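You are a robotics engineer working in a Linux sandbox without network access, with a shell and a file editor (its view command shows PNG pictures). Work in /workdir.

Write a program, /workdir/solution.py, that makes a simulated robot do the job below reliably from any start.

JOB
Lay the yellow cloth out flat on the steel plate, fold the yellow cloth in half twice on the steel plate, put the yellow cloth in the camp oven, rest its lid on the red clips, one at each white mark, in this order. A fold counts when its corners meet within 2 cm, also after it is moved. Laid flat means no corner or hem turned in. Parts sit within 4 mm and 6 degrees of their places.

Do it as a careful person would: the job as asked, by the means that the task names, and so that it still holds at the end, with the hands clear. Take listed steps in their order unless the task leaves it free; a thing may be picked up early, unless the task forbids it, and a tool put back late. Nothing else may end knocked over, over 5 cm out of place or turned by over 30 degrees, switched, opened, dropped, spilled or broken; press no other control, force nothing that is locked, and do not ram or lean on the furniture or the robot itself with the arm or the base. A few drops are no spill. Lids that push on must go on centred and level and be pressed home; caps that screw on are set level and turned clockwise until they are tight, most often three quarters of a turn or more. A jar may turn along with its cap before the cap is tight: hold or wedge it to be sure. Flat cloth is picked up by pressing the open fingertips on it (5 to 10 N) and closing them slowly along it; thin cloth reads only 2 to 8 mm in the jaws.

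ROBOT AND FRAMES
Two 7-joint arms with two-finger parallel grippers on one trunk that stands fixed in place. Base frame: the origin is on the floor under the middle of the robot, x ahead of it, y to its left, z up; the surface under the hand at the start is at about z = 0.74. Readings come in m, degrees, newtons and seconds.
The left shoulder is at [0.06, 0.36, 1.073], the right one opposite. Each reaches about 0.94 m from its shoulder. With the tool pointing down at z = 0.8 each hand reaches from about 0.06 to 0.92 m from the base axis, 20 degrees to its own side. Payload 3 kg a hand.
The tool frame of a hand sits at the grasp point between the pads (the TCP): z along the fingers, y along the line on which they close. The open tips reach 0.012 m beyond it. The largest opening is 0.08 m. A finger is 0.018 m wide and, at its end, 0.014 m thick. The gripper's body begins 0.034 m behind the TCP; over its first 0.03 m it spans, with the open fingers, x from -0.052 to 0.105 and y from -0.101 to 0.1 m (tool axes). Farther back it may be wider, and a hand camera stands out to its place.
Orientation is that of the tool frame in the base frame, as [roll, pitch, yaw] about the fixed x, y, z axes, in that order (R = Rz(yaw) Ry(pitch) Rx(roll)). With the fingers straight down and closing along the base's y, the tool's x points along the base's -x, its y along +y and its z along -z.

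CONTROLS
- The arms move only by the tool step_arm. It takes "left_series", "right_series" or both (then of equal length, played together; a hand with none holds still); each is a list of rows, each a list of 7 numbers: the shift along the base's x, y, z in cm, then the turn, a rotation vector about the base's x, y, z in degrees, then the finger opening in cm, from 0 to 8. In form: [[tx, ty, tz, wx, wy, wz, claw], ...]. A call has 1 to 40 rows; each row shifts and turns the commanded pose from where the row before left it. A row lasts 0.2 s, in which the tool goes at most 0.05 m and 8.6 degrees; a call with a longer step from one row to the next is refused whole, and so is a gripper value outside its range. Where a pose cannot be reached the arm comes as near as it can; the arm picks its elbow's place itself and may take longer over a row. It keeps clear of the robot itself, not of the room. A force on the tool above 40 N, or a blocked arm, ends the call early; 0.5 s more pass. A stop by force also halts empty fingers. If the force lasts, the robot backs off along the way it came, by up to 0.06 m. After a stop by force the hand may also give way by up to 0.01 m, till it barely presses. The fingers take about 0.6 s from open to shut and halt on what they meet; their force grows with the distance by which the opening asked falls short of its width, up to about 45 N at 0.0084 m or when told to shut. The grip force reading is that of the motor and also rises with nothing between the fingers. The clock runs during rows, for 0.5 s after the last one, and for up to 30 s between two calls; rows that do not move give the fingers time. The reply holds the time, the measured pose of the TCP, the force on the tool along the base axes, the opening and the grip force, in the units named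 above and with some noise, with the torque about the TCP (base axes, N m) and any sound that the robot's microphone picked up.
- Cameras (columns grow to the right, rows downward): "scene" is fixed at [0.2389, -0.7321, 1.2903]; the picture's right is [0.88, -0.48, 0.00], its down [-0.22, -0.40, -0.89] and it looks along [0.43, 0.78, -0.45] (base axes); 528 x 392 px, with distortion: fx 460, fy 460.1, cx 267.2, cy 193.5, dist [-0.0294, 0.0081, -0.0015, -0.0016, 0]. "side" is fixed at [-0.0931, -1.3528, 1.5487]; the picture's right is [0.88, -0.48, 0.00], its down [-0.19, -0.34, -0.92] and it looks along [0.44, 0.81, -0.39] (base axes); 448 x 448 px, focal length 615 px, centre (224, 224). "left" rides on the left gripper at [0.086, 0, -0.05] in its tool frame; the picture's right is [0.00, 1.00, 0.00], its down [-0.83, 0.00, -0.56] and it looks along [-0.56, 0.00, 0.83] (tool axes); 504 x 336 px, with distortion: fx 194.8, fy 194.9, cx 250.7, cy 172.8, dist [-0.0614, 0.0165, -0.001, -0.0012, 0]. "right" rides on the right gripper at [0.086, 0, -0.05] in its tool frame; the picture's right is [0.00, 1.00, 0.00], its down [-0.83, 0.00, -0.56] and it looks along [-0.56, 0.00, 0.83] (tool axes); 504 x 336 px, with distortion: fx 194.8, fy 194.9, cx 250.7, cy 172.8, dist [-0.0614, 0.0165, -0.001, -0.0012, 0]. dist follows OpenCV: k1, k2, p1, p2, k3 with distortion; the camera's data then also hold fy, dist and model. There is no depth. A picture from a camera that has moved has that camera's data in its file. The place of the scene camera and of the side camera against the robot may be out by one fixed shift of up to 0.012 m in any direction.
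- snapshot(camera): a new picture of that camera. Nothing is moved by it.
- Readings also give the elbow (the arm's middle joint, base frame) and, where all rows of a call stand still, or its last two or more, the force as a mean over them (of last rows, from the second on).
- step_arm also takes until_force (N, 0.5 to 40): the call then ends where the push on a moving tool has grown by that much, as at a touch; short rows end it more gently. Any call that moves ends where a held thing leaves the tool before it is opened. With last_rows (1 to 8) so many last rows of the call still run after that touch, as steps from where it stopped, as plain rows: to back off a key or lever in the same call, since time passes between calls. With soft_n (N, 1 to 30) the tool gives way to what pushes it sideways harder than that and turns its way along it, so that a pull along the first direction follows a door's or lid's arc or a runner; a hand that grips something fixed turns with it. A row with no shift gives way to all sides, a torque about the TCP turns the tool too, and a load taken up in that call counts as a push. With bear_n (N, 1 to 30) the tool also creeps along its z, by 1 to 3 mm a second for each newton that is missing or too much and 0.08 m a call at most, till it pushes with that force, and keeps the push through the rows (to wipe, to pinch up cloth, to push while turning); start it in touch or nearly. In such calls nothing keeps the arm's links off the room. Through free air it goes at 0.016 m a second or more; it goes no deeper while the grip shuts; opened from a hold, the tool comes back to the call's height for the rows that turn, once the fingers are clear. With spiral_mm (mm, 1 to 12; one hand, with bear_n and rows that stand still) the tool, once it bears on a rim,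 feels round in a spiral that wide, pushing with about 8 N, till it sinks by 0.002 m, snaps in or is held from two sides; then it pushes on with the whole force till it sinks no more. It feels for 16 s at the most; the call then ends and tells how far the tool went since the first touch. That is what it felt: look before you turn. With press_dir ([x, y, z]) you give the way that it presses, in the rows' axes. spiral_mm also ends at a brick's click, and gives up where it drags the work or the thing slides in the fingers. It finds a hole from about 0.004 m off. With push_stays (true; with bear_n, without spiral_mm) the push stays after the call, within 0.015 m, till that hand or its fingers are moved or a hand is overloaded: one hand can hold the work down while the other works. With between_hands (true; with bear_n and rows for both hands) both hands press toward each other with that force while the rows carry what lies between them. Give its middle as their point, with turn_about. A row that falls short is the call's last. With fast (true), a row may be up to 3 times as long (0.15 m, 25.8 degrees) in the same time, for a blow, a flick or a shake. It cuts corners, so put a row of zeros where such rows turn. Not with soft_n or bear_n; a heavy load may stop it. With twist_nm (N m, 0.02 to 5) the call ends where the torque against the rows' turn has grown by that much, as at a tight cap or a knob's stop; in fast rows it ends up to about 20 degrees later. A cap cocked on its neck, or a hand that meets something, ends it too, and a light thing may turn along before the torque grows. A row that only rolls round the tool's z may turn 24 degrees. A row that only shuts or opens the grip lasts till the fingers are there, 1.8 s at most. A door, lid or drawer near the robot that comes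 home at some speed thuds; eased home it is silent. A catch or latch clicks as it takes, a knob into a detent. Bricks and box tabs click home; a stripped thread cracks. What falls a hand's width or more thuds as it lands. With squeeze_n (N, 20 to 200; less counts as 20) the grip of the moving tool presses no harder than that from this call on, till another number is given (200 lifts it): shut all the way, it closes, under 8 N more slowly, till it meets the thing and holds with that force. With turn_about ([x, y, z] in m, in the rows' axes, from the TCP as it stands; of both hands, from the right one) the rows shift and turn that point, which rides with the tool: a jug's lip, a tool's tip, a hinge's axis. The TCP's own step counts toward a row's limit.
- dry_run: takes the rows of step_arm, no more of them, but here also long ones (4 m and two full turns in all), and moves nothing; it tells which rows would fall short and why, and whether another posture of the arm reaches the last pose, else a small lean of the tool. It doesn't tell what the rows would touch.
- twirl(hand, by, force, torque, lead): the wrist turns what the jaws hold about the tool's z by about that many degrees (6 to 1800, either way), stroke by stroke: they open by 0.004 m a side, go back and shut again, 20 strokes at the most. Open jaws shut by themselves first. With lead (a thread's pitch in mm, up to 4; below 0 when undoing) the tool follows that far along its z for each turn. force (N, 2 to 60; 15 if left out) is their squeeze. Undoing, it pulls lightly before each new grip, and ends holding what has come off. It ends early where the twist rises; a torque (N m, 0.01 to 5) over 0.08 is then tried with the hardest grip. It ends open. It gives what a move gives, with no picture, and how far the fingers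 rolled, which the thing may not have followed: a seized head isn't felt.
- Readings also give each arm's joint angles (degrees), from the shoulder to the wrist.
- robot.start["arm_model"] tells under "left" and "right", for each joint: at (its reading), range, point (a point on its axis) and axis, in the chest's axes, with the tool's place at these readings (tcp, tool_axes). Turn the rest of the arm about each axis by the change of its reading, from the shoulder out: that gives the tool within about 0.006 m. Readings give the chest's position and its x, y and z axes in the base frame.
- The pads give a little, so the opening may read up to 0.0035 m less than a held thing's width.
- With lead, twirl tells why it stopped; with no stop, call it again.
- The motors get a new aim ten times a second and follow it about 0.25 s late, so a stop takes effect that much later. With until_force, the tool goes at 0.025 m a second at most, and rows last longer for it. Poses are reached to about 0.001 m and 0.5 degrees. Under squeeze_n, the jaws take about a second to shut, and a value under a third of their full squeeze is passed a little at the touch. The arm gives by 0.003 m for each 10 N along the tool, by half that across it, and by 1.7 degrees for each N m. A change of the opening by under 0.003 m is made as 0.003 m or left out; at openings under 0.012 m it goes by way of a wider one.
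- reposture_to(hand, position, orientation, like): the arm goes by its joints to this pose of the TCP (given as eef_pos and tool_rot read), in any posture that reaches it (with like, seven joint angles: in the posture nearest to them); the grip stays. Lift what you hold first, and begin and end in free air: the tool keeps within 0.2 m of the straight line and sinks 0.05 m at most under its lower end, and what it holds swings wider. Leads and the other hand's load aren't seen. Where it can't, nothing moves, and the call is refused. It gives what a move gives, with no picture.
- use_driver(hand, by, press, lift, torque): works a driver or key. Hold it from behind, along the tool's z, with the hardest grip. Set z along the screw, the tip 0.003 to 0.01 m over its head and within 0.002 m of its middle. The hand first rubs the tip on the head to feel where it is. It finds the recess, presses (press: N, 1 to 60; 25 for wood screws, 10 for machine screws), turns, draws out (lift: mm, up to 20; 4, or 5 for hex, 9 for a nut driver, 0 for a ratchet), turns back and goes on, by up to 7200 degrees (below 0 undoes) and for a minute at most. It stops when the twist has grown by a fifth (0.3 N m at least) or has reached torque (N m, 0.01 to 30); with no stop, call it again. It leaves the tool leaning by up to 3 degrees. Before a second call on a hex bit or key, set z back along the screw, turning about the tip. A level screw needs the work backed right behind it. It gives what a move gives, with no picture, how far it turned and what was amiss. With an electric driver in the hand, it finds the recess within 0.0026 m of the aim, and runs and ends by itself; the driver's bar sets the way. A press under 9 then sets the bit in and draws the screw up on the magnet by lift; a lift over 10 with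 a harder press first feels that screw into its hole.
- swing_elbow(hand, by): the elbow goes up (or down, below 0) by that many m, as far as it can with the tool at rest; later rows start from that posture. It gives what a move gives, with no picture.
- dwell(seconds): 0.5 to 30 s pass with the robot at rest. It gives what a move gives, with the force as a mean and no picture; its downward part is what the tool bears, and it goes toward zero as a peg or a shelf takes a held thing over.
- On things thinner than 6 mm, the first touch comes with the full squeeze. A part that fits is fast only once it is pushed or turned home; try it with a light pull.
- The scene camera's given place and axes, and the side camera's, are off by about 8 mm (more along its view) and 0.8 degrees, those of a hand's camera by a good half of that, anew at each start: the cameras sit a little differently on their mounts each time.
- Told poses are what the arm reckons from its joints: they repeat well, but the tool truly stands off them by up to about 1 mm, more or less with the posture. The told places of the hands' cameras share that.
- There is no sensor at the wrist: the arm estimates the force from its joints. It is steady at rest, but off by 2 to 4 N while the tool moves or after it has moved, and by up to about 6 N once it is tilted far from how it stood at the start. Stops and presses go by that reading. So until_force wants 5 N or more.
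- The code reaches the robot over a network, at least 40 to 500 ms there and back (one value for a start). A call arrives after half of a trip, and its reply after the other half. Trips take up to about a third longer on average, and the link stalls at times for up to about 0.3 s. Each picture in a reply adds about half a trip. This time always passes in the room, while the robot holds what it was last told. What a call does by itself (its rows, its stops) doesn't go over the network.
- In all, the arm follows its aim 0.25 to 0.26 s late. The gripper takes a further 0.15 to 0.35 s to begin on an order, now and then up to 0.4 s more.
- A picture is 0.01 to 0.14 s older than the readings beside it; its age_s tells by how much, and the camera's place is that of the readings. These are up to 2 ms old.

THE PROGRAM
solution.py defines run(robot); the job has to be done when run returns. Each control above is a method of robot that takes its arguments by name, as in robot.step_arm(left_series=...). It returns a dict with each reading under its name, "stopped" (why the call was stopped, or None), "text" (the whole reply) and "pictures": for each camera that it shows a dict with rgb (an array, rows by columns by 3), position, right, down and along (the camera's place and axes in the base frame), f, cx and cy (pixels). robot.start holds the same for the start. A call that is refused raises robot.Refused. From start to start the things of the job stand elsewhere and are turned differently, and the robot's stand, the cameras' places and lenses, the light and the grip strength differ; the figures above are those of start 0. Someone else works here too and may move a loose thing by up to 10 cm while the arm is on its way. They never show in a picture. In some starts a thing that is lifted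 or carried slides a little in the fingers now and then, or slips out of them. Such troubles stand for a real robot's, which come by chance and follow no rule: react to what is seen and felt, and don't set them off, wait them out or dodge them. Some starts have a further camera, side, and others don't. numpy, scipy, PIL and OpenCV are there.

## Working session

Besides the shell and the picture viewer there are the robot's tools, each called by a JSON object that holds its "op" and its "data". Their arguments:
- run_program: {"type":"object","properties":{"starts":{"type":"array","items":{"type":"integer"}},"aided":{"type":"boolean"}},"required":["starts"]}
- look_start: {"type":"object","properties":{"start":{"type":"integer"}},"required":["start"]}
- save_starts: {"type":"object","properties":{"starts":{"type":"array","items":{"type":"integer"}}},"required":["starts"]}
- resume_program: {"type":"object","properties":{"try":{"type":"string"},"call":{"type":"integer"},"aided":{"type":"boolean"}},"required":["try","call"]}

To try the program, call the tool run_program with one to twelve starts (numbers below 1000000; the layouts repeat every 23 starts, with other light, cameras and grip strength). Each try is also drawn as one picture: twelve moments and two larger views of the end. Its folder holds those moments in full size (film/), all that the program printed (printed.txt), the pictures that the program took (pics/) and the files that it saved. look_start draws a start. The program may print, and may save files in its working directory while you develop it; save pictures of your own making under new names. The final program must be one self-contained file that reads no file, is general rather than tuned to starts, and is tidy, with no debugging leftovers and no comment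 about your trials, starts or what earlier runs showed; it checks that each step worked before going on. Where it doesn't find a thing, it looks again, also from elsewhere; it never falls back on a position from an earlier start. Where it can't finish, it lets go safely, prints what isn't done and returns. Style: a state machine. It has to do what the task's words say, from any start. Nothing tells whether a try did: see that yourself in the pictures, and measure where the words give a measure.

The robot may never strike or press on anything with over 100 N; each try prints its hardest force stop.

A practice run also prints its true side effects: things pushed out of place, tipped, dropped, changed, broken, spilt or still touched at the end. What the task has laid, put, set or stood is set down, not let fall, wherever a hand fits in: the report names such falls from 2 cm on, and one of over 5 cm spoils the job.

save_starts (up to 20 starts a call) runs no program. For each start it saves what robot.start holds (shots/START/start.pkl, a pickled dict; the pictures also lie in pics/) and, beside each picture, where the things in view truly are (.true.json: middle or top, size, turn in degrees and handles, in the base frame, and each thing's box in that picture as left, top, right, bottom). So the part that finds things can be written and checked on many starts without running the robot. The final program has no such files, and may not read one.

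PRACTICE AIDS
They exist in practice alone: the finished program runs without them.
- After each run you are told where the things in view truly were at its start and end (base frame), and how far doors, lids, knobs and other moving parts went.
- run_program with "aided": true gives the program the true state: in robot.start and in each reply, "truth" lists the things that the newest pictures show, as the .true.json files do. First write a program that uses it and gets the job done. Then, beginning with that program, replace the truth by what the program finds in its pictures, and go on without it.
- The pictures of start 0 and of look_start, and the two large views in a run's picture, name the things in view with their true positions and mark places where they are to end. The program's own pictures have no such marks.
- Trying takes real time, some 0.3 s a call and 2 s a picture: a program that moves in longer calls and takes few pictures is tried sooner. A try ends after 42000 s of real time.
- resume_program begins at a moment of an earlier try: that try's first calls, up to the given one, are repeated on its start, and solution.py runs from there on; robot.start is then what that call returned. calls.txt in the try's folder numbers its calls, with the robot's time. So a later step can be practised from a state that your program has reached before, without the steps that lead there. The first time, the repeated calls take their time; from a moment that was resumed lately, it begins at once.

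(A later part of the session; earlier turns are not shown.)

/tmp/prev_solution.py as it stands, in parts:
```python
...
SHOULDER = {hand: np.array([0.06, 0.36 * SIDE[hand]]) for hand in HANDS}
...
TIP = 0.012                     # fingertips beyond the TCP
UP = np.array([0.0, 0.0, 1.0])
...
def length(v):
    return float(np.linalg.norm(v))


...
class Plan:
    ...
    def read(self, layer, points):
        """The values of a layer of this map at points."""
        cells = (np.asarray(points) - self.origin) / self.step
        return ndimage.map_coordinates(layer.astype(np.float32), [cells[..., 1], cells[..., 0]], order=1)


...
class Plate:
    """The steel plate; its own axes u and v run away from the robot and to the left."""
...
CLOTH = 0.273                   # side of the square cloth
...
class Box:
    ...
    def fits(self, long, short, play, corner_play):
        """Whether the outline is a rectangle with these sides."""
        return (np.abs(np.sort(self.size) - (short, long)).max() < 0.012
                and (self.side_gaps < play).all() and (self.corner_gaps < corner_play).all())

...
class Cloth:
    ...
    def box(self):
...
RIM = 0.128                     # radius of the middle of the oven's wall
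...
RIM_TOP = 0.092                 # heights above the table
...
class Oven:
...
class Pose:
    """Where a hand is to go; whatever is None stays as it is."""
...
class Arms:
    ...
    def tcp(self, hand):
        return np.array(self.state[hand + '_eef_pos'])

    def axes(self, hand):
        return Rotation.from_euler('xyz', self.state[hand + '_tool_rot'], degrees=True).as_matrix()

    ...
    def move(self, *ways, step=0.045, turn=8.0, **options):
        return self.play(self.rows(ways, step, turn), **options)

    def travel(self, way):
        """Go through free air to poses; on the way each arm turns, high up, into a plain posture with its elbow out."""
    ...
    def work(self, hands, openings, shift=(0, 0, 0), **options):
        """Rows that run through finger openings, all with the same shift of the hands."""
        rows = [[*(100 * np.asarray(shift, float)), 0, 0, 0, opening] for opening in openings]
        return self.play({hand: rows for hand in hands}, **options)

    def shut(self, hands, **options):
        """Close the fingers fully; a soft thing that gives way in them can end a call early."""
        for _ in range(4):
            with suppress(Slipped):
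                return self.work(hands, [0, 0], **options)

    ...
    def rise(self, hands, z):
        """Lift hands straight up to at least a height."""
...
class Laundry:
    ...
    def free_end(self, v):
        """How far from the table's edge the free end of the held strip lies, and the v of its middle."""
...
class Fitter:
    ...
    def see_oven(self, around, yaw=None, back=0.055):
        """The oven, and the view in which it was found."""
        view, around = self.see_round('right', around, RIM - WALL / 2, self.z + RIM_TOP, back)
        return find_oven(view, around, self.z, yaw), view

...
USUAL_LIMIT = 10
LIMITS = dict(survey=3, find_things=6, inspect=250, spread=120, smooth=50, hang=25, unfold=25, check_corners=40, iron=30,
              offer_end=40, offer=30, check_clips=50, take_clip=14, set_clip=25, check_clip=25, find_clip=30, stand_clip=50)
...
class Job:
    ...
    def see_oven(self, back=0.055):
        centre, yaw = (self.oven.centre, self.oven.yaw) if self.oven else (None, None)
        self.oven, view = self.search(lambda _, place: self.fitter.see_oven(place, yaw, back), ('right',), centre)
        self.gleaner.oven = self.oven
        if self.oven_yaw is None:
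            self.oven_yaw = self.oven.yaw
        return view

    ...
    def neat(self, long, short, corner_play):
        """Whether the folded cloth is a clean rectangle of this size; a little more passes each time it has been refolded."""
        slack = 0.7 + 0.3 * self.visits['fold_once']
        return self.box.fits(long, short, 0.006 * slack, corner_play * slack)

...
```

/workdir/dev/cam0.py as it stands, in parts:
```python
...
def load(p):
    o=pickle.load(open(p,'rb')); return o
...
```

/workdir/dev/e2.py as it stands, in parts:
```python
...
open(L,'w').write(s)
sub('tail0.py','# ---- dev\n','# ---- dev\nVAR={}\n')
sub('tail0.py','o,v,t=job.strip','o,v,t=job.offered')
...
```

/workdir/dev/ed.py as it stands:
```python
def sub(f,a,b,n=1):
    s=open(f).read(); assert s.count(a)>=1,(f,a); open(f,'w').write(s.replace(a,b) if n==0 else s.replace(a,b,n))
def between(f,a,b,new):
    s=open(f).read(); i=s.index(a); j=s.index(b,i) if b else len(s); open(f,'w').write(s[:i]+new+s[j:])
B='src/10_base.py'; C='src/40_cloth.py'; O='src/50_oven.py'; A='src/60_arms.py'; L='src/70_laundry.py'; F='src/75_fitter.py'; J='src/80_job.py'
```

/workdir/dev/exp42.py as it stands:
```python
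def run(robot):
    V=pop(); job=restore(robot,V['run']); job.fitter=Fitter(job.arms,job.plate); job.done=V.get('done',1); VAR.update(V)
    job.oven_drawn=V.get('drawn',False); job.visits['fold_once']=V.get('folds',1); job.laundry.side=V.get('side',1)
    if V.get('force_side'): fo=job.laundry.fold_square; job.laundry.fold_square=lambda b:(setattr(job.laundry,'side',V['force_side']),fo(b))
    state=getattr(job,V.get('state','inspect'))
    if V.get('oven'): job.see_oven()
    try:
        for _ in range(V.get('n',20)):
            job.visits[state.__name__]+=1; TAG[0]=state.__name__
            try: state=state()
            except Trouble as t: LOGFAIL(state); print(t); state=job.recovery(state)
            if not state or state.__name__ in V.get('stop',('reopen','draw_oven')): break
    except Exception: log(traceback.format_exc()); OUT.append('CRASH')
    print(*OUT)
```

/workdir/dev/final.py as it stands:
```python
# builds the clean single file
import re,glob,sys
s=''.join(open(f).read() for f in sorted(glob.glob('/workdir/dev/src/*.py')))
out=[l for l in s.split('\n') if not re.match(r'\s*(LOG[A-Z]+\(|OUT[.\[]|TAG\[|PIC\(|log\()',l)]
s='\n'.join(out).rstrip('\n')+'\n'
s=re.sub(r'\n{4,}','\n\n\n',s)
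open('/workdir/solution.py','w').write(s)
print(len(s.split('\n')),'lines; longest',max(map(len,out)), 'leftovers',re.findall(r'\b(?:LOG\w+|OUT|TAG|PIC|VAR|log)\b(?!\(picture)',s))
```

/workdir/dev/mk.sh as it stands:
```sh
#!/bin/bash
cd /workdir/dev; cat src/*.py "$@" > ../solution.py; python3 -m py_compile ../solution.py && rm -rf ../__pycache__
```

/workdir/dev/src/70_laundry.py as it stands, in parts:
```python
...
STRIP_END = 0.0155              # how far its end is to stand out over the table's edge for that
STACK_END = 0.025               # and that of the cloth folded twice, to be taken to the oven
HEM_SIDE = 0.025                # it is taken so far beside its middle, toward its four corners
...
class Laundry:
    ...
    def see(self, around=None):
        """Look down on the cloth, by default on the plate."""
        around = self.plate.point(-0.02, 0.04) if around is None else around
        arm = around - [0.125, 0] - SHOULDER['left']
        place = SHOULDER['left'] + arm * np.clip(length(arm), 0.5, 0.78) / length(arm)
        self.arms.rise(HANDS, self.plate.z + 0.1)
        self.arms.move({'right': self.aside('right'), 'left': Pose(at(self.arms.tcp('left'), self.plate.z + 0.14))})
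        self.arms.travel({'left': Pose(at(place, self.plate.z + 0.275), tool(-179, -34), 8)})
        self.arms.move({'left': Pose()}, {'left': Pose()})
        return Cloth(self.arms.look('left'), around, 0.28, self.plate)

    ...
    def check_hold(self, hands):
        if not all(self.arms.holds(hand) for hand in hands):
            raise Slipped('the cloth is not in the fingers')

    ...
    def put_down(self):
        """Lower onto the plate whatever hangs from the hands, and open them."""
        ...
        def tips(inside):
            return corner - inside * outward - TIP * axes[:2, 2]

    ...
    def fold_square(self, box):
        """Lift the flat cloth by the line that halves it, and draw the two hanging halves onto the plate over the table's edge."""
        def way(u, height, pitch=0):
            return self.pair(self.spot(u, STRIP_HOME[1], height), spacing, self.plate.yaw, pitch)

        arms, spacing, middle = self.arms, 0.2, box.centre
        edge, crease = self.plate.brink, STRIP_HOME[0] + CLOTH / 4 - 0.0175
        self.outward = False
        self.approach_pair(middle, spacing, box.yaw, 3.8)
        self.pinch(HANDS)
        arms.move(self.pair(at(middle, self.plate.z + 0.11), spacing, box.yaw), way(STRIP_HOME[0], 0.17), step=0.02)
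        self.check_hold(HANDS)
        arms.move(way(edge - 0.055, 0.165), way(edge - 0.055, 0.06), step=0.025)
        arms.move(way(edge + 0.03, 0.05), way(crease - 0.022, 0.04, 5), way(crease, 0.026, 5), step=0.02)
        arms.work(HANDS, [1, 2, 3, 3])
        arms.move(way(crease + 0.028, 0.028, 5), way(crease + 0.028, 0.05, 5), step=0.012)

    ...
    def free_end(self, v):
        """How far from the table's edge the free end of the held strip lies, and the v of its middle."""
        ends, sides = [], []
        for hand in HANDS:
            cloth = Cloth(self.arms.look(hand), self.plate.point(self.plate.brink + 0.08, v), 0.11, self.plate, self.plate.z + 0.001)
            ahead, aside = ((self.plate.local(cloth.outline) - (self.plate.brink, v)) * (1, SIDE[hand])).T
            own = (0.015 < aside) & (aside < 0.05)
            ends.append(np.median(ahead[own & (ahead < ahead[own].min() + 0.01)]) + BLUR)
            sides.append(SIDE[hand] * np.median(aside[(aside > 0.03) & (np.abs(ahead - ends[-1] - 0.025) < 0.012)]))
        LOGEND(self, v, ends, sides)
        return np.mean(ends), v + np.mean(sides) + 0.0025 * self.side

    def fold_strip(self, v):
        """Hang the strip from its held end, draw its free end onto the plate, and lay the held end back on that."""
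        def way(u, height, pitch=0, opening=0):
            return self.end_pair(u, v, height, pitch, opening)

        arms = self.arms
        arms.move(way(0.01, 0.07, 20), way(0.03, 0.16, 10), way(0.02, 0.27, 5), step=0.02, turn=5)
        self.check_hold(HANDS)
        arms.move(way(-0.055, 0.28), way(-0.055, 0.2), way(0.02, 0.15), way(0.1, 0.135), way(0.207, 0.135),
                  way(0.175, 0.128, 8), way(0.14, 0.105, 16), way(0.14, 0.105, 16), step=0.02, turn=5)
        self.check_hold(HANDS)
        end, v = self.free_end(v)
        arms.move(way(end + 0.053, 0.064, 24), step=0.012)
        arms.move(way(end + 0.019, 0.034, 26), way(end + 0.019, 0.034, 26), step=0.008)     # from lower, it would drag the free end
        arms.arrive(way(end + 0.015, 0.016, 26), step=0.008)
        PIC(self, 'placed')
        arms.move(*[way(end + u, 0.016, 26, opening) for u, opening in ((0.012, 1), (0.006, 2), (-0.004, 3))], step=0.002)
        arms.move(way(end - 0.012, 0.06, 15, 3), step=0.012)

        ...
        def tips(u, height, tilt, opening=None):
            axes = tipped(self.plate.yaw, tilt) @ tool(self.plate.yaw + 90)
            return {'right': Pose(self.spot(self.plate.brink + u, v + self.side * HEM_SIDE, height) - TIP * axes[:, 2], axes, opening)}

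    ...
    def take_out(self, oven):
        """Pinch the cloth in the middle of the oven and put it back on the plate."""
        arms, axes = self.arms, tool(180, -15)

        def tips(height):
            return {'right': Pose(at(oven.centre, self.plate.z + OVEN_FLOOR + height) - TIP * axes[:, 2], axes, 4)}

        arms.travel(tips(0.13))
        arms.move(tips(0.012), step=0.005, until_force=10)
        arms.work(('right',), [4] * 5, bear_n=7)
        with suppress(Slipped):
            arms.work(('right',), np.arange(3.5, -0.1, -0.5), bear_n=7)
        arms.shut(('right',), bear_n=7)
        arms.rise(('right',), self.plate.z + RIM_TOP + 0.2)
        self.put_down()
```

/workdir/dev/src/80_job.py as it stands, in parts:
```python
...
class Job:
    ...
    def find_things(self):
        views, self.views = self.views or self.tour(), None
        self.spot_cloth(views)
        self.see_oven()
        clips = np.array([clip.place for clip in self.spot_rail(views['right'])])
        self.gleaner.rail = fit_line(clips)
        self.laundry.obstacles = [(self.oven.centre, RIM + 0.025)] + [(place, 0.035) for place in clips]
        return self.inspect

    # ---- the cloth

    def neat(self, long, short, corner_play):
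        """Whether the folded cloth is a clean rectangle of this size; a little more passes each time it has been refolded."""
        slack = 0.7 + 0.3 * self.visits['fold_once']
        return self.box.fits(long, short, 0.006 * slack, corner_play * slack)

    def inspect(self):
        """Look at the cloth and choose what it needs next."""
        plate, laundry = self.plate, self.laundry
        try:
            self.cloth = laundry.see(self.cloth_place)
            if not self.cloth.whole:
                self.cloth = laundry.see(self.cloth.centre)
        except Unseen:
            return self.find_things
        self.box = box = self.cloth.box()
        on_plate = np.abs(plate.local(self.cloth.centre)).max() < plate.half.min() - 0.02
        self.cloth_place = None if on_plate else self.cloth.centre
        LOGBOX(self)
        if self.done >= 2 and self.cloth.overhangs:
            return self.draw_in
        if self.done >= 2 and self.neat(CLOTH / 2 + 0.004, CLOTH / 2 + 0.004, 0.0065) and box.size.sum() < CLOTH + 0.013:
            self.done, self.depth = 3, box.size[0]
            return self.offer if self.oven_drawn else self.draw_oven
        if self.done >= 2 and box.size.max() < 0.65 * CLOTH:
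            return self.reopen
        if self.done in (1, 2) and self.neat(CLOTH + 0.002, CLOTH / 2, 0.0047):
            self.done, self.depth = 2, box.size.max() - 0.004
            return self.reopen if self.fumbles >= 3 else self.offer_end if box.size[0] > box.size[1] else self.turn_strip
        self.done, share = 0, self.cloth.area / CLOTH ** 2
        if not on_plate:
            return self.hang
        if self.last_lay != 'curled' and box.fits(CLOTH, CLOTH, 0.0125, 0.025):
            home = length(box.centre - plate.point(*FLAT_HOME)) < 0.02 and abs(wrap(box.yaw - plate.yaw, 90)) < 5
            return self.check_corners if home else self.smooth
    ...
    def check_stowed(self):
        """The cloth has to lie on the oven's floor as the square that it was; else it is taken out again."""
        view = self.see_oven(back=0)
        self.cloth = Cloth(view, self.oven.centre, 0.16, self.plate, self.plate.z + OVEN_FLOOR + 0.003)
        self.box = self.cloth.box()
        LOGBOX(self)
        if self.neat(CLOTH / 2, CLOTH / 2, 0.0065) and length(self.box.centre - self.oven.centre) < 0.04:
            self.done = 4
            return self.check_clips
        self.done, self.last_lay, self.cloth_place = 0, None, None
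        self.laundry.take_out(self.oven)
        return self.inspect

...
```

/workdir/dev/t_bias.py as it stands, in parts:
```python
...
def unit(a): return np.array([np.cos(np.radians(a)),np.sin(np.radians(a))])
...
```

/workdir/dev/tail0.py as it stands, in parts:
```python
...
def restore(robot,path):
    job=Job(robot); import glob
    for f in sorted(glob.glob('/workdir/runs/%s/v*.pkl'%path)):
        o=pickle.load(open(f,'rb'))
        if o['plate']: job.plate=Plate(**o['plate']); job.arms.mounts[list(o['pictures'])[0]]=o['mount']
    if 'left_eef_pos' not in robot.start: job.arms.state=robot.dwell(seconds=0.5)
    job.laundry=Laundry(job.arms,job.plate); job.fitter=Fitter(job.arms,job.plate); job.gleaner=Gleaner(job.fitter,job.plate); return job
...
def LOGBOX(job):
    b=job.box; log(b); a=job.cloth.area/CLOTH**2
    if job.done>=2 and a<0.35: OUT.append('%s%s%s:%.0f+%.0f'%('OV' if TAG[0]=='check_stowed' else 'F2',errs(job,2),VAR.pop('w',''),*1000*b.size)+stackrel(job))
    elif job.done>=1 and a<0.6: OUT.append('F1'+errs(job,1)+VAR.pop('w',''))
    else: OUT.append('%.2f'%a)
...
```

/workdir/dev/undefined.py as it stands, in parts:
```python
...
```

```bash
cd /workdir/dev; cp -r src src_old9; cat > e10.py <<'EOF'
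from ed import *
sub(L,"""        arms, spacing, middle = self.arms, 0.2, box.centre
""","""        arms, spacing, middle = self.arms, 0.2, box.centre - 0.0022 * unit(box.yaw)     # the lower half comes out a little longer
""")
sub(L,"return np.mean(ends), v + np.mean(sides) + 0.0025 * self.side","return np.mean(ends), v + np.mean(sides)")
sub(L,"""        end, v = self.free_end(v)
""","""        end, v = self.free_end(v)
        end -= STRIP_LEAD
""")
sub(L,"""STACK_END = 0.025 ""","""STRIP_LEAD = 0.004              # the upper half is laid so far beyond the lower, as it creeps back when the cloth is carried
STACK_END = 0.025 """)
sub(L,"""        arm = around - [0.125, 0] - SHOULDER['left']
""","""        arm = np.array([around[0] - 0.125, max(around[1], 0)]) - SHOULDER['left']
""")
sub(J,'''    def neat(self, long, short, corner_play):
        """Whether the folded cloth is a clean rectangle of this size; a little more passes each time it has been refolded."""
        slack = 0.7 + 0.3 * self.visits['fold_once']
        return self.box.fits(long, short, 0.006 * slack, corner_play * slack)
''','''    def neat(self, long, short, corner_play, passed):
        """Whether the folded cloth is a clean rectangle of this size; there is more play once it has passed, or been refolded."""
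        slack = 0.8 + 0.2 * (self.visits['fold_once'] + passed)
        return self.box.fits(long, short, 0.006 * slack, corner_play * slack)

    def in_oven(self, place):
        return length(place - self.oven.centre) < RIM + 0.02
''')
sub(J,"""        self.box = box = self.cloth.box()
        on_plate""","""        if self.in_oven(self.cloth.centre):
            return self.check_stowed
        self.box = box = self.cloth.box()
        on_plate""")
sub(J,"""        if self.done >= 2 and self.neat(CLOTH / 2 + 0.004, CLOTH / 2 + 0.004, 0.0065) and box.size.sum() < CLOTH + 0.013:
""","""        square = box.size.sum() < CLOTH + (0.016 if self.done == 3 else 0.013)
        if self.done >= 2 and square and self.neat(CLOTH / 2 + 0.004, CLOTH / 2 + 0.004, 0.0065, self.done == 3):
""")
sub(J,"self.neat(CLOTH + 0.002, CLOTH / 2, 0.0047):","self.neat(CLOTH + 0.002, CLOTH / 2, 0.0047, self.done == 2):")
sub(J,"""[(place, 0.035) for place in clips]
        return self.inspect
""","""[(place, 0.035) for place in clips]
        return self.check_stowed if self.in_oven(self.cloth_place) else self.inspect
""")
sub(J,"""        self.box = self.cloth.box()
        LOGBOX(self)
        if self.neat(CLOTH / 2, CLOTH / 2, 0.0065) and length(self.box.centre - self.oven.centre) < 0.04:
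""","""        self.box = box = self.cloth.box()
        LOGBOX(self)
        corners_meet = box.corner_gaps[2 if self.laundry.side > 0 else 3] < 0.005 + 0.0015 * self.visits['stow']
        if self.done == 3 and corners_meet and box.fits(CLOTH / 2, CLOTH / 2, 0.009, 0.011) and length(box.centre - self.oven.centre) < 0.04:
""")
s=open('tail0.py').read()
if 'cal_' not in s:
    s=s.replace("""    if 'left_eef_pos' not in robot.start""","""    if job.plate is None:
        m,pl,tab=pickle.load(open('/workdir/dev/cal_%s.pkl'%path,'rb')); job.plate=Plate(**pl); job.arms.mounts=m; job.arms.table=tab
    if 'left_eef_pos' not in robot.start""")
    open('tail0.py','w').write(s)
EOF
python3 e10.py; cp /tmp/cal_175*.pkl .; grep -n snapshot ../runs/175_start406/calls.txt | sed -n '24,36p'; sed -n '288,312p' ../runs/175_start406/calls.txt | tr '\n' ';'; echo; grep snapshot ../runs/175_start407/calls.txt | awk '{printf "%s ",$1}'; echo; grep snapshot ../runs/175_start406/calls.txt | awk '{printf "%s ",$1}'
```

```text
213:213 453.3 s snapshot
214:214 453.9 s snapshot
226:226 476.8 s snapshot
234:234 489.9 s snapshot
250:250 518.3 s snapshot
256:256 531.1 s snapshot
271:271 558.4 s snapshot
274:274 563.1 s snapshot
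294:294 611.3 s snapshot
309:309 651.4 s snapshot
315:315 667.9 s snapshot
317:317 670.8 s snapshot
319:319 675.1 s snapshot
288 601.4 s step_arm;289 603.6 s reposture_to;290 604.7 s step_arm;291 606.8 s swing_elbow;292 608.8 s step_arm;293 610.9 s step_arm;294 611.3 s snapshot;295 613.1 s step_arm;296 615.9 s reposture_to;297 617.5 s step_arm;298 623.2 s step_arm;299 625.1 s step_arm;300 634.0 s step_arm;301 635.3 s step_arm;302 637.0 s step_arm;303 639.1 s step_arm;304 643.1 s step_arm;305 644.9 s step_arm;306 648.6 s reposture_to;307 649.7 s step_arm;308 651.0 s step_arm;309 651.4 s snapshot;310 653.6 s step_arm;311 657.8 s reposture_to;312 663.1 s reposture_to;
3 5 7 9 12 14 16 18 27 29 35 55 77 83 98 123 129 144 146 148 170 195 201 216 231 256 271 273 275 297 312 327 339 340 352 360 376 382 397 400 420 422 429 431 438 446 453 460 462 470 478 485 492 494 504 512 519 526 528 538 544 551 558 560 568 574 581 587 589 602 625 630 650 
3 5 7 9 12 14 16 18 27 29 35 55 77 92 118 124 139 141 143 165 171 186 201 213 214 226 234 250 256 271 274 294 309 315 317 319 321 324 326 328 330 339 
```

```bash
cd /workdir/dev; cat > e11.py <<'EOF'
from ed import *
between(L,"        arms.travel(tips(0.13))","        self.put_down()\n","""        arms.travel(tips(0.13))
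        arms.move(tips(0.012), step=0.005, until_force=10)
        arms.work(('right',), [6] * 5, bear_n=9)
        with suppress(Slipped):
            arms.work(('right',), np.arange(5.5, -0.1, -0.5), bear_n=9)
        arms.shut(('right',), bear_n=9)
        self.check_hold(('right',))
        arms.move(tips(0.08), step=0.01)
        arms.rise(('right',), self.plate.z + RIM_TOP + 0.2)
""")
sub(L,"- TIP * axes[:, 2], axes, 4)}\n\n        arms.travel(tips(0.13))","- TIP * axes[:, 2], axes, 6)}\n\n        arms.travel(tips(0.13))")
EOF
cat ed.py; python3 e11.py; tail -22 src/70_laundry.py; ./mk.sh tail0.py exp42.py; echo "dict(run='175_start406',done=0,state='check_stowed',oven=0,stop=('spread','hang','unfold','reopen','smooth'),n=7)" > queue.txt
```

```text
def sub(f,a,b,n=1):
    s=open(f).read(); assert s.count(a)>=1,(f,a); open(f,'w').write(s.replace(a,b) if n==0 else s.replace(a,b,n))
def between(f,a,b,new):
    s=open(f).read(); i=s.index(a); j=s.index(b,i) if b else len(s); open(f,'w').write(s[:i]+new+s[j:])
B='src/10_base.py'; C='src/40_cloth.py'; O='src/50_oven.py'; A='src/60_arms.py'; L='src/70_laundry.py'; F='src/75_fitter.py'; J='src/80_job.py'
        arms.work(('right',), [1, 2, 3, 4, 4])
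        arms.rise(('right',), self.plate.z + RIM_TOP + 0.1)

    def take_out(self, oven):
        """Pinch the cloth in the middle of the oven and put it back on the plate."""
        arms, axes = self.arms, tool(180, -15)

        def tips(height):
            return {'right': Pose(at(oven.centre, self.plate.z + OVEN_FLOOR + height) - TIP * axes[:, 2], axes, 6)}

        arms.travel(tips(0.13))
        arms.move(tips(0.012), step=0.005, until_force=10)
        arms.work(('right',), [6] * 5, bear_n=9)
        with suppress(Slipped):
            arms.work(('right',), np.arange(5.5, -0.1, -0.5), bear_n=9)
        arms.shut(('right',), bear_n=9)
        self.check_hold(('right',))
        arms.move(tips(0.08), step=0.01)
        arms.rise(('right',), self.plate.z + RIM_TOP + 0.2)
        self.put_down()
```

{"op": "resume_program", "data": {"try": "175_start406", "call": 294, "aided": true}}

```text
start 406: the program ran to its end; ended at 898 s after 141 calls; force stops 0; side effects: none; picture: runs/176_start406/film.png
truly, at the start (base frame, m): yellow cloth middle [0.676, 0.537, 0.759], its own corners [[0.672, 0.545, 0.741], [0.682, 0.451, 0.746], [0.697, 0.455, 0.763], [0.602, 0.611, 0.741]], 29% lying open; steel plate top [0.765, 0.085, 0.74], turned -90.0 degrees; oven top [0.831, -0.201, 0.766], turned -82.0 degrees; camp oven middle [0.831, -0.201, 0.786], turned -82.0 degrees; rim clip middle [0.615, -0.111, 0.76], turned -86.0 degrees; rim clip middle [0.618, -0.165, 0.76], turned -86.0 degrees; rim clip middle [0.622, -0.218, 0.76], turned -86.0 degrees; rim clip middle [0.626, -0.272, 0.76], turned -86.0 degrees; rim clip middle [0.63, -0.326, 0.76], turned -86.0 degrees; camp oven lid middle [0.917, 0.45, 0.766], turned -80.0 degrees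; clip board middle [0.622, -0.218, 0.752], turned -86.0 degrees
truly, at the end (base frame, m): yellow cloth middle [0.802, -0.217, 0.774], its own corners [[0.786, -0.288, 0.775], [0.785, -0.296, 0.77], [0.787, -0.304, 0.768], [0.785, -0.301, 0.767]], 23% lying open; steel plate top [0.765, 0.085, 0.74], turned -90.0 degrees; oven top [0.803, -0.214, 0.766], turned -101.0 degrees; camp oven middle [0.803, -0.214, 0.786], turned -101.0 degrees; rim clip middle [0.615, -0.111, 0.76], turned -86.0 degrees; rim clip middle [0.618, -0.165, 0.76], turned -86.0 degrees; rim clip middle [0.622, -0.218, 0.76], turned -86.0 degrees; rim clip middle [0.626, -0.272, 0.76], turned -86.0 degrees; rim clip middle [0.63, -0.326, 0.76], turned -86.0 degrees; camp oven lid middle [0.917, 0.45, 0.766], turned -80.0 degrees; clip board middle [0.622, -0.218, 0.752], turned -86.0 degrees
it is not to be found
!check_stowed 0.27 0.25
```

```bash
cd /workdir/runs/176_start406; cut -c1-170 log.txt | grep -v '^ *File\|^    ' | head -90
```

```text
VAR dict(run='175_start406',done=0,state='check_stowed',oven=0,stop=('spread','hang','unfold','reopen','smooth'),n=7)
plate Plate(centre=array([0.7642614, 0.0846668]), yaw=np.float64(-0.01867293134546854), half=array([0.18548659, 0.18563414]), z=np.float64(0.7402859269685281), brink=-0.2
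  613.0 r(794 -266 985) q62/-72/41 y180 w80.0 F(2 1 1)  
look 1 check_stowed right 613.0 (768 -305 772)(776 -306 770)(776 -312 768)(774 -310 767) 0.26 0.789
  615.1 r(752 -213 987) q64/-74/41 y180 w80.0 F(2 -0 -0)  
look 2 check_stowed right 615.1 (768 -305 772)(776 -306 770)(776 -312 768)(774 -310 767) 0.26 0.789
rim 216.0 0.9167 0.0006
rim lug 0.0 0.0
  617.0 r(745 -215 986) q65/-74/41 y180 w80.0 F(2 -0 -1)  
  620.3 r(702 -258 990) q25/-34/16 y181 w80.0 F(1 -0 -2)  
  623.9 r(665 -385 986) q77/-72/27 y180 w80.0 F(2 -0 -2)  
  625.2 r(664 -386 986) q76/-72/28 y180 w80.0 F(2 -1 -0)  
look 3 check_stowed right 625.2 (768 -305 772)(776 -306 770)(776 -312 768)(774 -310 767) 0.26 0.789
  627.5 r(734 -270 986) q67/-74/37 y180 w80.0 F(1 1 -1)  
look 4 check_stowed right 627.5 (768 -305 772)(776 -306 770)(776 -312 768)(774 -310 767) 0.26 0.789
  629.8 r(753 -216 985) q64/-74/40 y180 w80.0 F(2 -0 -2)  
look 5 check_stowed right 629.8 (768 -305 772)(776 -306 770)(776 -312 768)(774 -310 767) 0.26 0.789
rim 220.0 0.9318 0.0005
rim lug 0.0 0.0
  632.5 r(802 -77 986) q58/-75/51 y180 w80.0 F(1 -0 0)  
look 6 check_stowed right 632.5 (768 -305 772)(776 -306 770)(776 -312 768)(774 -310 767) 0.26 0.789
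  635.1 r(764 -208 986) q64/-74/42 y180 w80.0 F(2 -0 -3)  
look 7 check_stowed right 635.1 (768 -305 772)(776 -306 770)(776 -312 768)(774 -310 767) 0.26 0.789
rim 208.0 0.9135 0.0006
rim lug 0.0 0.0
  636.9 r(745 -212 985) q65/-74/40 y180 w80.0 F(1 0 0)  
  640.2 r(701 -259 990) q26/-35/15 y181 w80.0 F(2 -0 -1)  
  644.1 r(635 -114 985) q72/-75/40 y180 w80.0 F(2 0 -0)  
  645.4 r(635 -116 987) q72/-75/40 y180 w80.0 F(1 -0 0)  
look 8 check_stowed right 645.4 (768 -305 772)(776 -306 770)(776 -312 768)(774 -310 767) 0.26 0.789
  647.1 r(658 -106 987) q69/-75/42 y180 w80.0 F(-0 -1 -1)  
  650.5 r(702 -258 989) q26/-35/15 y181 w80.0 F(0 -1 -0)  
  654.1 r(752 -216 986) q64/-74/40 y180 w80.0 F(1 -3 0)  
  655.4 r(753 -215 986) q64/-74/41 y180 w80.0 F(2 0 -0)  
look 9 check_stowed right 655.4 (768 -305 772)(776 -306 770)(776 -312 768)(774 -310 767) 0.26 0.789
rim 214.0 0.9206 0.0006
rim lug 0.0 0.0
  657.2 r(745 -217 986) q64/-74/40 y180 w80.0 F(2 0 -2)  
  662.2 r(714 84 986) q-3/-26/36 y180 w80.0 F(1 -1 -0)  
  663.5 r(715 85 986) q-3/-26/36 y180 w80.0 F(2 -2 -2)  
look 10 check_stowed right 663.5 (768 -305 772)(776 -306 770)(776 -312 768)(774 -310 767) 0.26 0.789
  665.8 r(656 -5 986) q-6/-32/26 y180 w80.0 F(2 0 0)  
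look 11 check_stowed right 665.8 (768 -305 772)(776 -306 770)(776 -312 768)(774 -310 767) 0.26 0.789
  668.0 r(706 37 986) q-3/-28/31 y180 w80.0 F(1 0 -1)  
look 12 check_stowed right 668.0 (768 -305 772)(776 -306 770)(776 -312 768)(774 -310 767) 0.26 0.789
rim 110.0 0.4182 -0.0003
Traceback (most recent call last):
<run_path>.Trouble: it is not to be found

  670.7 l(565 385 1008) q-41/-34/3 y-179 w49.9 F(3 3 -1) r(707 37 1004) q-2/-27/33 y180 w50.0 F(2 -1 -2)  
  673.2 l(565 385 881) q-33/-31/-23 y-179 w49.9 F(2 1 0) r(564 -275 991) q-16/-33/7 y180 w50.0 F(0 0 -1)  
  675.4 l(709 392 980) q26/-32/6 y-179 w79.9 F(2 2 -1)  
  679.9 l(620 125 1015) q-19/-42/16 y-179 w79.9 F(3 1 1)  
  681.2 l(620 125 1015) q-19/-42/16 y-179 w79.9 F(2 1 0)  
look 13 inspect left 681.2 (768 -305 772)(776 -306 770)(776 -312 768)(774 -310 767) 0.26 0.789
  684.3 l(658 108 1015) q-16/-35/17 y-179 w79.9 F(2 2 1) r(701 -252 992) q-11/-10/12 y180 w80.0 F(2 -0 -1)  
  695.7 l(550 350 1000) q24/3/49 y0 w79.9 F(1 0 -1) r(550 -250 1000) q19/1/50 y0 w80.0 F(2 0 -1)  
  697.6 r(660 -220 1000) q23/-6/70 y-0 w80.0 F(1 -1 -0)  
look 14 find_things right 697.6 (768 -305 772)(776 -306 770)(776 -312 768)(774 -310 767) 0.26 0.789
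  700.5 r(679 30 960) q23/-12/79 y0 w80.0 F(1 -1 1)  
look 15 find_things right 700.5 (768 -305 772)(776 -306 770)(776 -312 768)(774 -310 767) 0.26 0.789
  704.8 r(701 49 919) q35/-30/68 y90 w80.0 F(1 -2 0)  
look 16 find_things right 704.8 (768 -305 772)(776 -306 770)(776 -312 768)(774 -310 767) 0.26 0.789
  709.5 r(660 -20 971) q45/-56/41 y179 w80.0 F(1 1 -2)  
look 17 find_things right 709.5 (768 -305 772)(776 -306 770)(776 -312 768)(774 -310 767) 0.26 0.789
  716.2 r(551 -251 999) q35/2/50 y0 w80.0 F(0 -0 -0)  
  717.9 l(660 400 999) q25/-9/70 y-0 w79.9 F(1 1 0)  
look 18 find_things left 717.9 (768 -305 772)(776 -306 770)(776 -312 768)(774 -310 767) 0.26 0.789
  721.7 l(701 119 961) q26/-11/88 y-0 w79.9 F(1 0 0)  
look 19 find_things left 721.7 (768 -305 772)(776 -306 770)(776 -312 768)(774 -310 767) 0.26 0.789
  726.2 l(720 100 920) q40/-32/61 y-90 w79.9 F(1 0 1)  
look 20 find_things left 726.2 (768 -305 772)(776 -306 770)(776 -312 768)(774 -310 767) 0.26 0.789
  730.6 l(740 240 970) q55/-53/41 y-179 w79.9 F(2 2 -0)  
look 21 find_things left 730.6 (768 -305 772)(776 -306 770)(776 -312 768)(774 -310 767) 0.26 0.789
  737.1 l(549 351 1000) q53/8/49 y1 w79.9 F(1 1 1)  
  740.7 l(565 384 990) q52/2/48 y-0 w79.9 F(1 1 1)  
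  742.0 r(608 -238 1000) q39/-7/53 y0 w80.0 F(1 -0 1)  
  748.0 r(702 -259 990) q26/-35/16 y181 w80.0 F(2 -1 -1)  
  751.2 r(739 -265 986) q66/-73/37 y180 w80.0 F(1 -1 -0)  
  752.5 r(740 -266 986) q66/-73/37 y180 w80.0 F(2 -1 0)  
look 22 find_things right 752.5 (768 -305 772)(776 -306 770)(776 -312 768)(774 -310 767) 0.26 0.789
  754.6 r(697 -216 986) q69/-75/37 y180 w80.0 F(1 -0 1)  
look 23 find_things right 754.6 (768 -305 772)(776 -306 770)(776 -312 768)(774 -310 767) 0.26 0.789
rim 230.0 0.9087 0.0005
rim lug 0.2417 0.3963
  757.4 r(754 -215 985) q64/-74/40 y180 w80.0 F(1 -1 0)  
look 24 check_stowed right 757.4 (768 -305 772)(776 -306 770)(776 -312 768)(774 -310 767) 0.26 0.789
rim 218.0 0.8991 0.0006
Box(centre=array([ 0.79846865, -0.22012414]), yaw=np.float64(28.933246717926814), size=array([0.13782295, 0.13668602]), side_gaps=array([0.00652761, 0.00350889, 0.0023280
  759.7 r(746 -216 985) q65/-75/40 y180 w60.0 F(3 -0 -0)  
```

View /workdir/runs/176_start406/film.png

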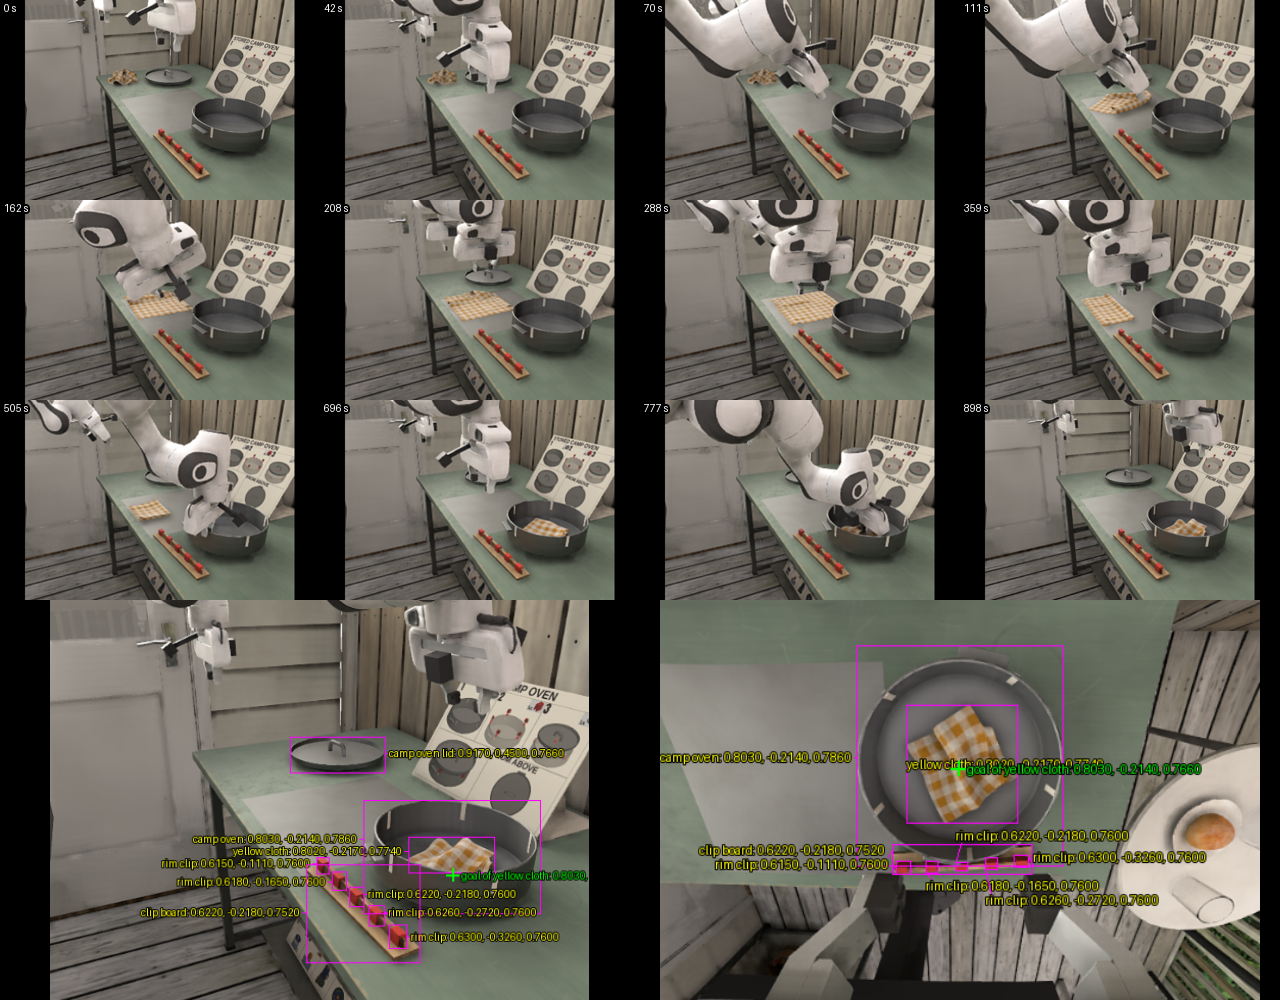

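```bash
cd /workdir/runs/176_start406; cut -c1-200 log.txt | grep -v '^ *File\|^    ' | sed -n '90,104p'; echo ...; cut -c1-200 log.txt | grep -v '^ *File\|^    ' | tail -14; grep -n "OVEN_FLOOR\b.*=\|RIM_TOP *=\|^RIM\b\|^WALL" /workdir/dev/src/*.py; grep -l take_out /workdir/dev/exp*.py
```

```text
  759.7 r(746 -216 985) q65/-75/40 y180 w60.0 F(3 -0 -0)  
  764.1 r(800 -215 908) q9/-13/37 y180 w60.0 F(1 -0 -0)  
  769.8 r(800 -215 791) q7/-16/28 y180 w60.0 F(1 -0 1) {'until_force': 10} 
  771.6 r(804 -215 784) q7/-17/28 y180 w60.0 F(-1 -2 8) {'bear_n': 9} 
  775.8 r(805 -215 784) q7/-17/28 y180 w3.8 F(0 -1 8) {'bear_n': 9} 
  777.0 r(805 -215 784) q7/-17/28 y180 w3.8 F(-0 -2 10) {'bear_n': 9} 
  779.5 r(798 -216 850) q9/-17/32 y180 w60.1 F(-0 -1 0)  
  781.6 r(798 -216 1034) q14/-13/51 y180 w60.1 F(1 -1 1)  
  783.7 l(565 384 1009) q51/5/51 y0 w49.9 F(-1 0 -1) r(798 -216 1051) q14/-13/53 y180 w50.2 F(1 -1 0)  
  785.9 l(564 384 880) q44/-20/34 y0 w49.9 F(1 1 0) r(564 -276 990) q16/-3/28 y180 w50.2 F(1 -0 1)  
  787.4 l(620 387 981) q49/-12/50 y0 w80.0 F(-0 1 -2)  
  792.9 l(620 124 1015) q-19/-42/16 y-179 w80.0 F(1 1 -0)  
  794.1 l(620 124 1015) q-19/-42/16 y-179 w80.0 F(1 2 0)  
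look 25 inspect left 794.1 (779 -292 775)(777 -297 770)(778 -305 768)(776 -303 767) 0.23 0.794
  796.1 l(659 108 1016) q-16/-34/17 y-179 w80.0 F(1 2 0) r(612 -267 990) q16/-7/30 y180 w80.0 F(0 -0 -0)  
...
rim 229.0 0.9127 0.0006
  867.5 r(754 -215 986) q64/-74/41 y180 w80.0 F(1 -0 -1)  
look 35 check_stowed right 867.5 (779 -292 775)(777 -297 770)(778 -305 768)(776 -303 767) 0.23 0.794
rim 215.0 0.907 0.0007
Box(centre=array([ 0.80234961, -0.21799026]), yaw=np.float64(29.071781131964993), size=array([0.13466676, 0.12912308]), side_gaps=array([0.0057984 , 0.0105905 , 0.00637036, 0.00575818]), corner_gaps=a
  869.7 r(745 -217 986) q65/-74/40 y180 w60.0 F(3 -1 -0)  
  873.7 r(801 -215 910) q9/-14/37 y180 w60.0 F(0 -0 1)  
  879.4 r(800 -216 788) q6/-15/27 y180 w60.0 F(0 -0 -1) {'until_force': 10} 
  881.2 r(804 -216 784) q6/-15/27 y180 w60.0 F(0 -1 9) {'bear_n': 9} 
  889.8 r(805 -215 784) q6/-15/28 y180 w6.6 F(1 -2 10) {'bear_n': 9} 
  891.0 r(805 -215 784) q6/-15/28 y180 w6.6 F(1 -2 10) {'bear_n': 9} 
  893.5 r(798 -216 851) q8/-15/33 y180 w60.1 F(1 -2 -0)  
  895.4 r(798 -216 1032) q13/-12/51 y180 w60.1 F(2 -0 -1)  
  898.0 l(564 385 1008) q50/4/51 y0 w50.0 F(2 1 -1) r(798 -216 1051) q13/-12/53 y180 w50.2 F(2 -0 -0)  
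/workdir/dev/src/50_oven.py:3:RIM = 0.128                     # radius of the middle of the oven's wall
/workdir/dev/src/50_oven.py:4:WALL = 0.004
/workdir/dev/src/50_oven.py:6:RIM_TOP = 0.092                 # heights above the table
/workdir/dev/src/50_oven.py:10:OVEN_FLOOR = 0.026
```

```bash
cd /workdir/dev; cat > e12.py <<'EOF'
from ed import *
sub(L,"        arms.move(tips(0.08), step=0.01)\n","        arms.move({'right': Pose(arms.tcp('right') + 0.08 * UP)}, step=0.01)\n")
sub('exp42.py',"    if V.get('oven'): job.see_oven()","    if V.get('ov'): job.oven=Oven(np.array(V['ov'][:2]),V['ov'][2])\n    if V.get('oven'): job.see_oven()")
EOF
python3 e12.py; ./mk.sh tail0.py exp42.py; echo "dict(run='175_start406',done=0,state='check_stowed',ov=(0.803,-0.214,-101),stop=('spread','hang','unfold','reopen','smooth','find_things'),n=3)" > queue.txt
```

```text
(no output)
```

{"op": "resume_program", "data": {"try": "175_start406", "call": 294, "aided": true}}

```text
start 406: the program ran to its end; ended at 664 s after 23 calls; force stops 0; side effects: none; picture: runs/177_start406/film.png
truly, at the start (base frame, m): yellow cloth middle [0.676, 0.537, 0.759], its own corners [[0.672, 0.545, 0.741], [0.682, 0.451, 0.746], [0.697, 0.455, 0.763], [0.602, 0.611, 0.741]], 29% lying open; steel plate top [0.765, 0.085, 0.74], turned -90.0 degrees; oven top [0.831, -0.201, 0.766], turned -82.0 degrees; camp oven middle [0.831, -0.201, 0.786], turned -82.0 degrees; rim clip middle [0.615, -0.111, 0.76], turned -86.0 degrees; rim clip middle [0.618, -0.165, 0.76], turned -86.0 degrees; rim clip middle [0.622, -0.218, 0.76], turned -86.0 degrees; rim clip middle [0.626, -0.272, 0.76], turned -86.0 degrees; rim clip middle [0.63, -0.326, 0.76], turned -86.0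 degrees; camp oven lid middle [0.917, 0.45, 0.766], turned -80.0 degrees; clip board middle [0.622, -0.218, 0.752], turned -86.0 degrees
truly, at the end (base frame, m): yellow cloth middle [0.692, 0.054, 0.759], its own corners [[0.683, -0.022, 0.743], [0.681, -0.025, 0.741], [0.661, 0.042, 0.741], [0.68, 0.057, 0.741]], 19% lying open; steel plate top [0.765, 0.085, 0.74], turned -90.0 degrees; oven top [0.803, -0.214, 0.766], turned -101.0 degrees; camp oven middle [0.803, -0.214, 0.786], turned -101.0 degrees; rim clip middle [0.615, -0.111, 0.76], turned -86.0 degrees; rim clip middle [0.618, -0.165, 0.76], turned -86.0 degrees; rim clip middle [0.622, -0.218, 0.76], turned -86.0 degrees; rim clip middle [0.626, -0.272, 0.76], turned -86.0 degrees; rim clip middle [0.63, -0.326, 0.76], turned -86.0 degrees; camp oven lid middle [0.917, 0.45, 0.766], turned -80.0 degrees; clip board middle [0.622, -0.218, 0.752], turned -86.0 degrees
0.27 0.21
```

```bash
cd /workdir/runs/177_start406; cut -c1-170 log.txt | grep -v '^ *File\|^    ' | tail -32
```

```text
VAR dict(run='175_start406',done=0,state='check_stowed',ov=(0.803,-0.214,-101),stop=('spread','hang','unfold','reopen','smooth','find_things'),n=3)
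plate Plate(centre=array([0.7642614, 0.0846668]), yaw=np.float64(-0.01867293134546854), half=array([0.18548659, 0.18563414]), z=np.float64(0.7402859269685281), brink=-0.2
  612.8 r(753 -214 985) q64/-74/41 y180 w80.0 F(2 -0 -0)  
look 1 check_stowed right 612.8 (768 -305 772)(776 -306 770)(776 -312 768)(774 -310 767) 0.26 0.789
rim 217.0 0.9263 0.0007
Box(centre=array([ 0.79848466, -0.21986164]), yaw=np.float64(28.864323245014035), size=array([0.13783893, 0.13715993]), side_gaps=array([0.00623344, 0.00344909, 0.0024471
  615.1 r(745 -216 986) q65/-74/40 y180 w60.0 F(2 1 -1)  
  620.0 r(800 -214 908) q8/-14/37 y180 w60.0 F(1 -1 -0)  
  626.5 r(800 -215 791) q7/-17/28 y180 w60.0 F(2 -0 -1) {'until_force': 10} 
  628.4 r(804 -214 784) q7/-17/28 y180 w60.0 F(0 0 9) {'bear_n': 9} 
  634.0 r(806 -214 783) q7/-17/28 y180 w3.8 F(1 -1 9) {'bear_n': 9} 
  635.3 r(806 -214 783) q7/-17/28 y180 w3.8 F(1 -1 9) {'bear_n': 9} 
  637.8 r(804 -215 856) q9/-16/33 y180 w3.8 F(1 -1 -1)  
  639.5 r(804 -215 1032) q14/-13/51 y180 w3.8 F(2 -0 -2)  
  640.8 l(564 385 991) q-41/-34/-1 y-179 w39.8 F(2 1 -1)  
  641.9 r(805 -216 1032) q14/-13/51 y180 w3.8 F(1 -0 0)  
  645.3 r(613 55 1000) q17/-22/46 y180 w3.8 F(2 -1 -0)  
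  647.8 r(690 54 801) q10/-27/34 y180 w3.8 F(0 -0 1)  
  649.9 l(564 385 1008) q-41/-35/3 y-179 w49.9 F(1 2 -0) r(690 54 818) q10/-27/36 y180 w50.2 F(1 -2 -1)  
  651.1 r(690 54 841) q11/-26/37 y180 w50.2 F(2 -1 -0)  
  654.6 l(563 385 881) q-34/-31/-24 y-179 w49.9 F(2 2 1) r(565 -275 990) q15/-2/28 y180 w50.2 F(1 -0 0)  
  657.2 l(709 392 980) q26/-33/6 y-179 w79.9 F(1 2 0)  
  662.2 l(619 125 1015) q-18/-42/16 y-179 w79.9 F(3 1 0)  
  663.5 l(619 125 1015) q-18/-42/16 y-179 w79.9 F(3 1 0)  
look 2 inspect left 663.5 (683 -22 743)(681 -25 741)(661 42 741)(680 57 741) 0.19 0.796
Box(centre=array([0.69344797, 0.04980087]), yaw=np.float64(30.50076714760759), size=array([0.13952917, 0.11078487]), side_gaps=array([0.00908843, 0.01242694, 0.01842664, 
```

```bash
cd /workdir/dev; sed -i 's/LIMITS = dict(survey=3, find_things=6,/LIMITS = dict(survey=3, find_things=12,/' src/80_job.py; python3 final.py; python3 undefined.py ../solution.py; diff /tmp/prev_solution.py ../solution.py
```

```text
2283 lines; longest 142 leftovers ['log']
undefined set()
unused {'__init__'}
966a967
> STRIP_LEAD = 0.004              # the upper half is laid so far beyond the lower, as it creeps back when the cloth is carried
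1004c1005
<         arm = around - [0.125, 0] - SHOULDER['left']
---
>         arm = np.array([around[0] - 0.125, max(around[1], 0)]) - SHOULDER['left']
1218c1219
<         arms, spacing, middle = self.arms, 0.2, box.centre
---
>         arms, spacing, middle = self.arms, 0.2, box.centre - 0.0022 * unit(box.yaw)     # the lower half comes out a little longer
1267c1268
<         return np.mean(ends), v + np.mean(sides) + 0.0025 * self.side
---
>         return np.mean(ends), v + np.mean(sides)
1280a1282
>         end -= STRIP_LEAD
1325c1327
<             return {'right': Pose(at(oven.centre, self.plate.z + OVEN_FLOOR + height) - TIP * axes[:, 2], axes, 4)}
---
>             return {'right': Pose(at(oven.centre, self.plate.z + OVEN_FLOOR + height) - TIP * axes[:, 2], axes, 6)}
1329c1331
<         arms.work(('right',), [4] * 5, bear_n=7)
---
>         arms.work(('right',), [6] * 5, bear_n=9)
1331,1332c1333,1336
<             arms.work(('right',), np.arange(3.5, -0.1, -0.5), bear_n=7)
<         arms.shut(('right',), bear_n=7)
---
>             arms.work(('right',), np.arange(5.5, -0.1, -0.5), bear_n=9)
>         arms.shut(('right',), bear_n=9)
>         self.check_hold(('right',))
>         arms.move({'right': Pose(arms.tcp('right') + 0.08 * UP)}, step=0.01)
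1751c1755
< LIMITS = dict(survey=3, find_things=6, inspect=250, spread=120, smooth=50, hang=25, unfold=25, check_corners=40, iron=30,
---
> LIMITS = dict(survey=3, find_things=12, inspect=250, spread=120, smooth=50, hang=25, unfold=25, check_corners=40, iron=30,
1888c1892
<         return self.inspect
---
>         return self.check_stowed if self.in_oven(self.cloth_place) else self.inspect
1892,1894c1896,1898
<     def neat(self, long, short, corner_play):
<         """Whether the folded cloth is a clean rectangle of this size; a little more passes each time it has been refolded."""
<         slack = 0.7 + 0.3 * self.visits['fold_once']
---
>     def neat(self, long, short, corner_play, passed):
>         """Whether the folded cloth is a clean rectangle of this size; there is more play once it has passed, or been refolded."""
>         slack = 0.8 + 0.2 * (self.visits['fold_once'] + passed)
1896a1901,1903
>     def in_oven(self, place):
>         return length(place - self.oven.centre) < RIM + 0.02
> 
1905a1913,1914
>         if self.in_oven(self.cloth.centre):
>             return self.check_stowed
1911c1920,1921
<         if self.done >= 2 and self.neat(CLOTH / 2 + 0.004, CLOTH / 2 + 0.004, 0.0065) and box.size.sum() < CLOTH + 0.013:
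---
>         square = box.size.sum() < CLOTH + (0.016 if self.done == 3 else 0.013)
>         if self.done >= 2 and square and self.neat(CLOTH / 2 + 0.004, CLOTH / 2 + 0.004, 0.0065, self.done == 3):
1916c1926
<         if self.done in (1, 2) and self.neat(CLOTH + 0.002, CLOTH / 2, 0.0047):
---
>         if self.done in (1, 2) and self.neat(CLOTH + 0.002, CLOTH / 2, 0.0047, self.done == 2):
2078,2079c2088,2090
<         self.box = self.cloth.box()
<         if self.neat(CLOTH / 2, CLOTH / 2, 0.0065) and length(self.box.centre - self.oven.centre) < 0.04:
---
>         self.box = box = self.cloth.box()
>         corners_meet = box.corner_gaps[2 if self.laundry.side > 0 else 3] < 0.005 + 0.0015 * self.visits['stow']
>         if self.done == 3 and corners_meet and box.fits(CLOTH / 2, CLOTH / 2, 0.009, 0.011) and length(box.centre - self.oven.centre) < 0.04:
```

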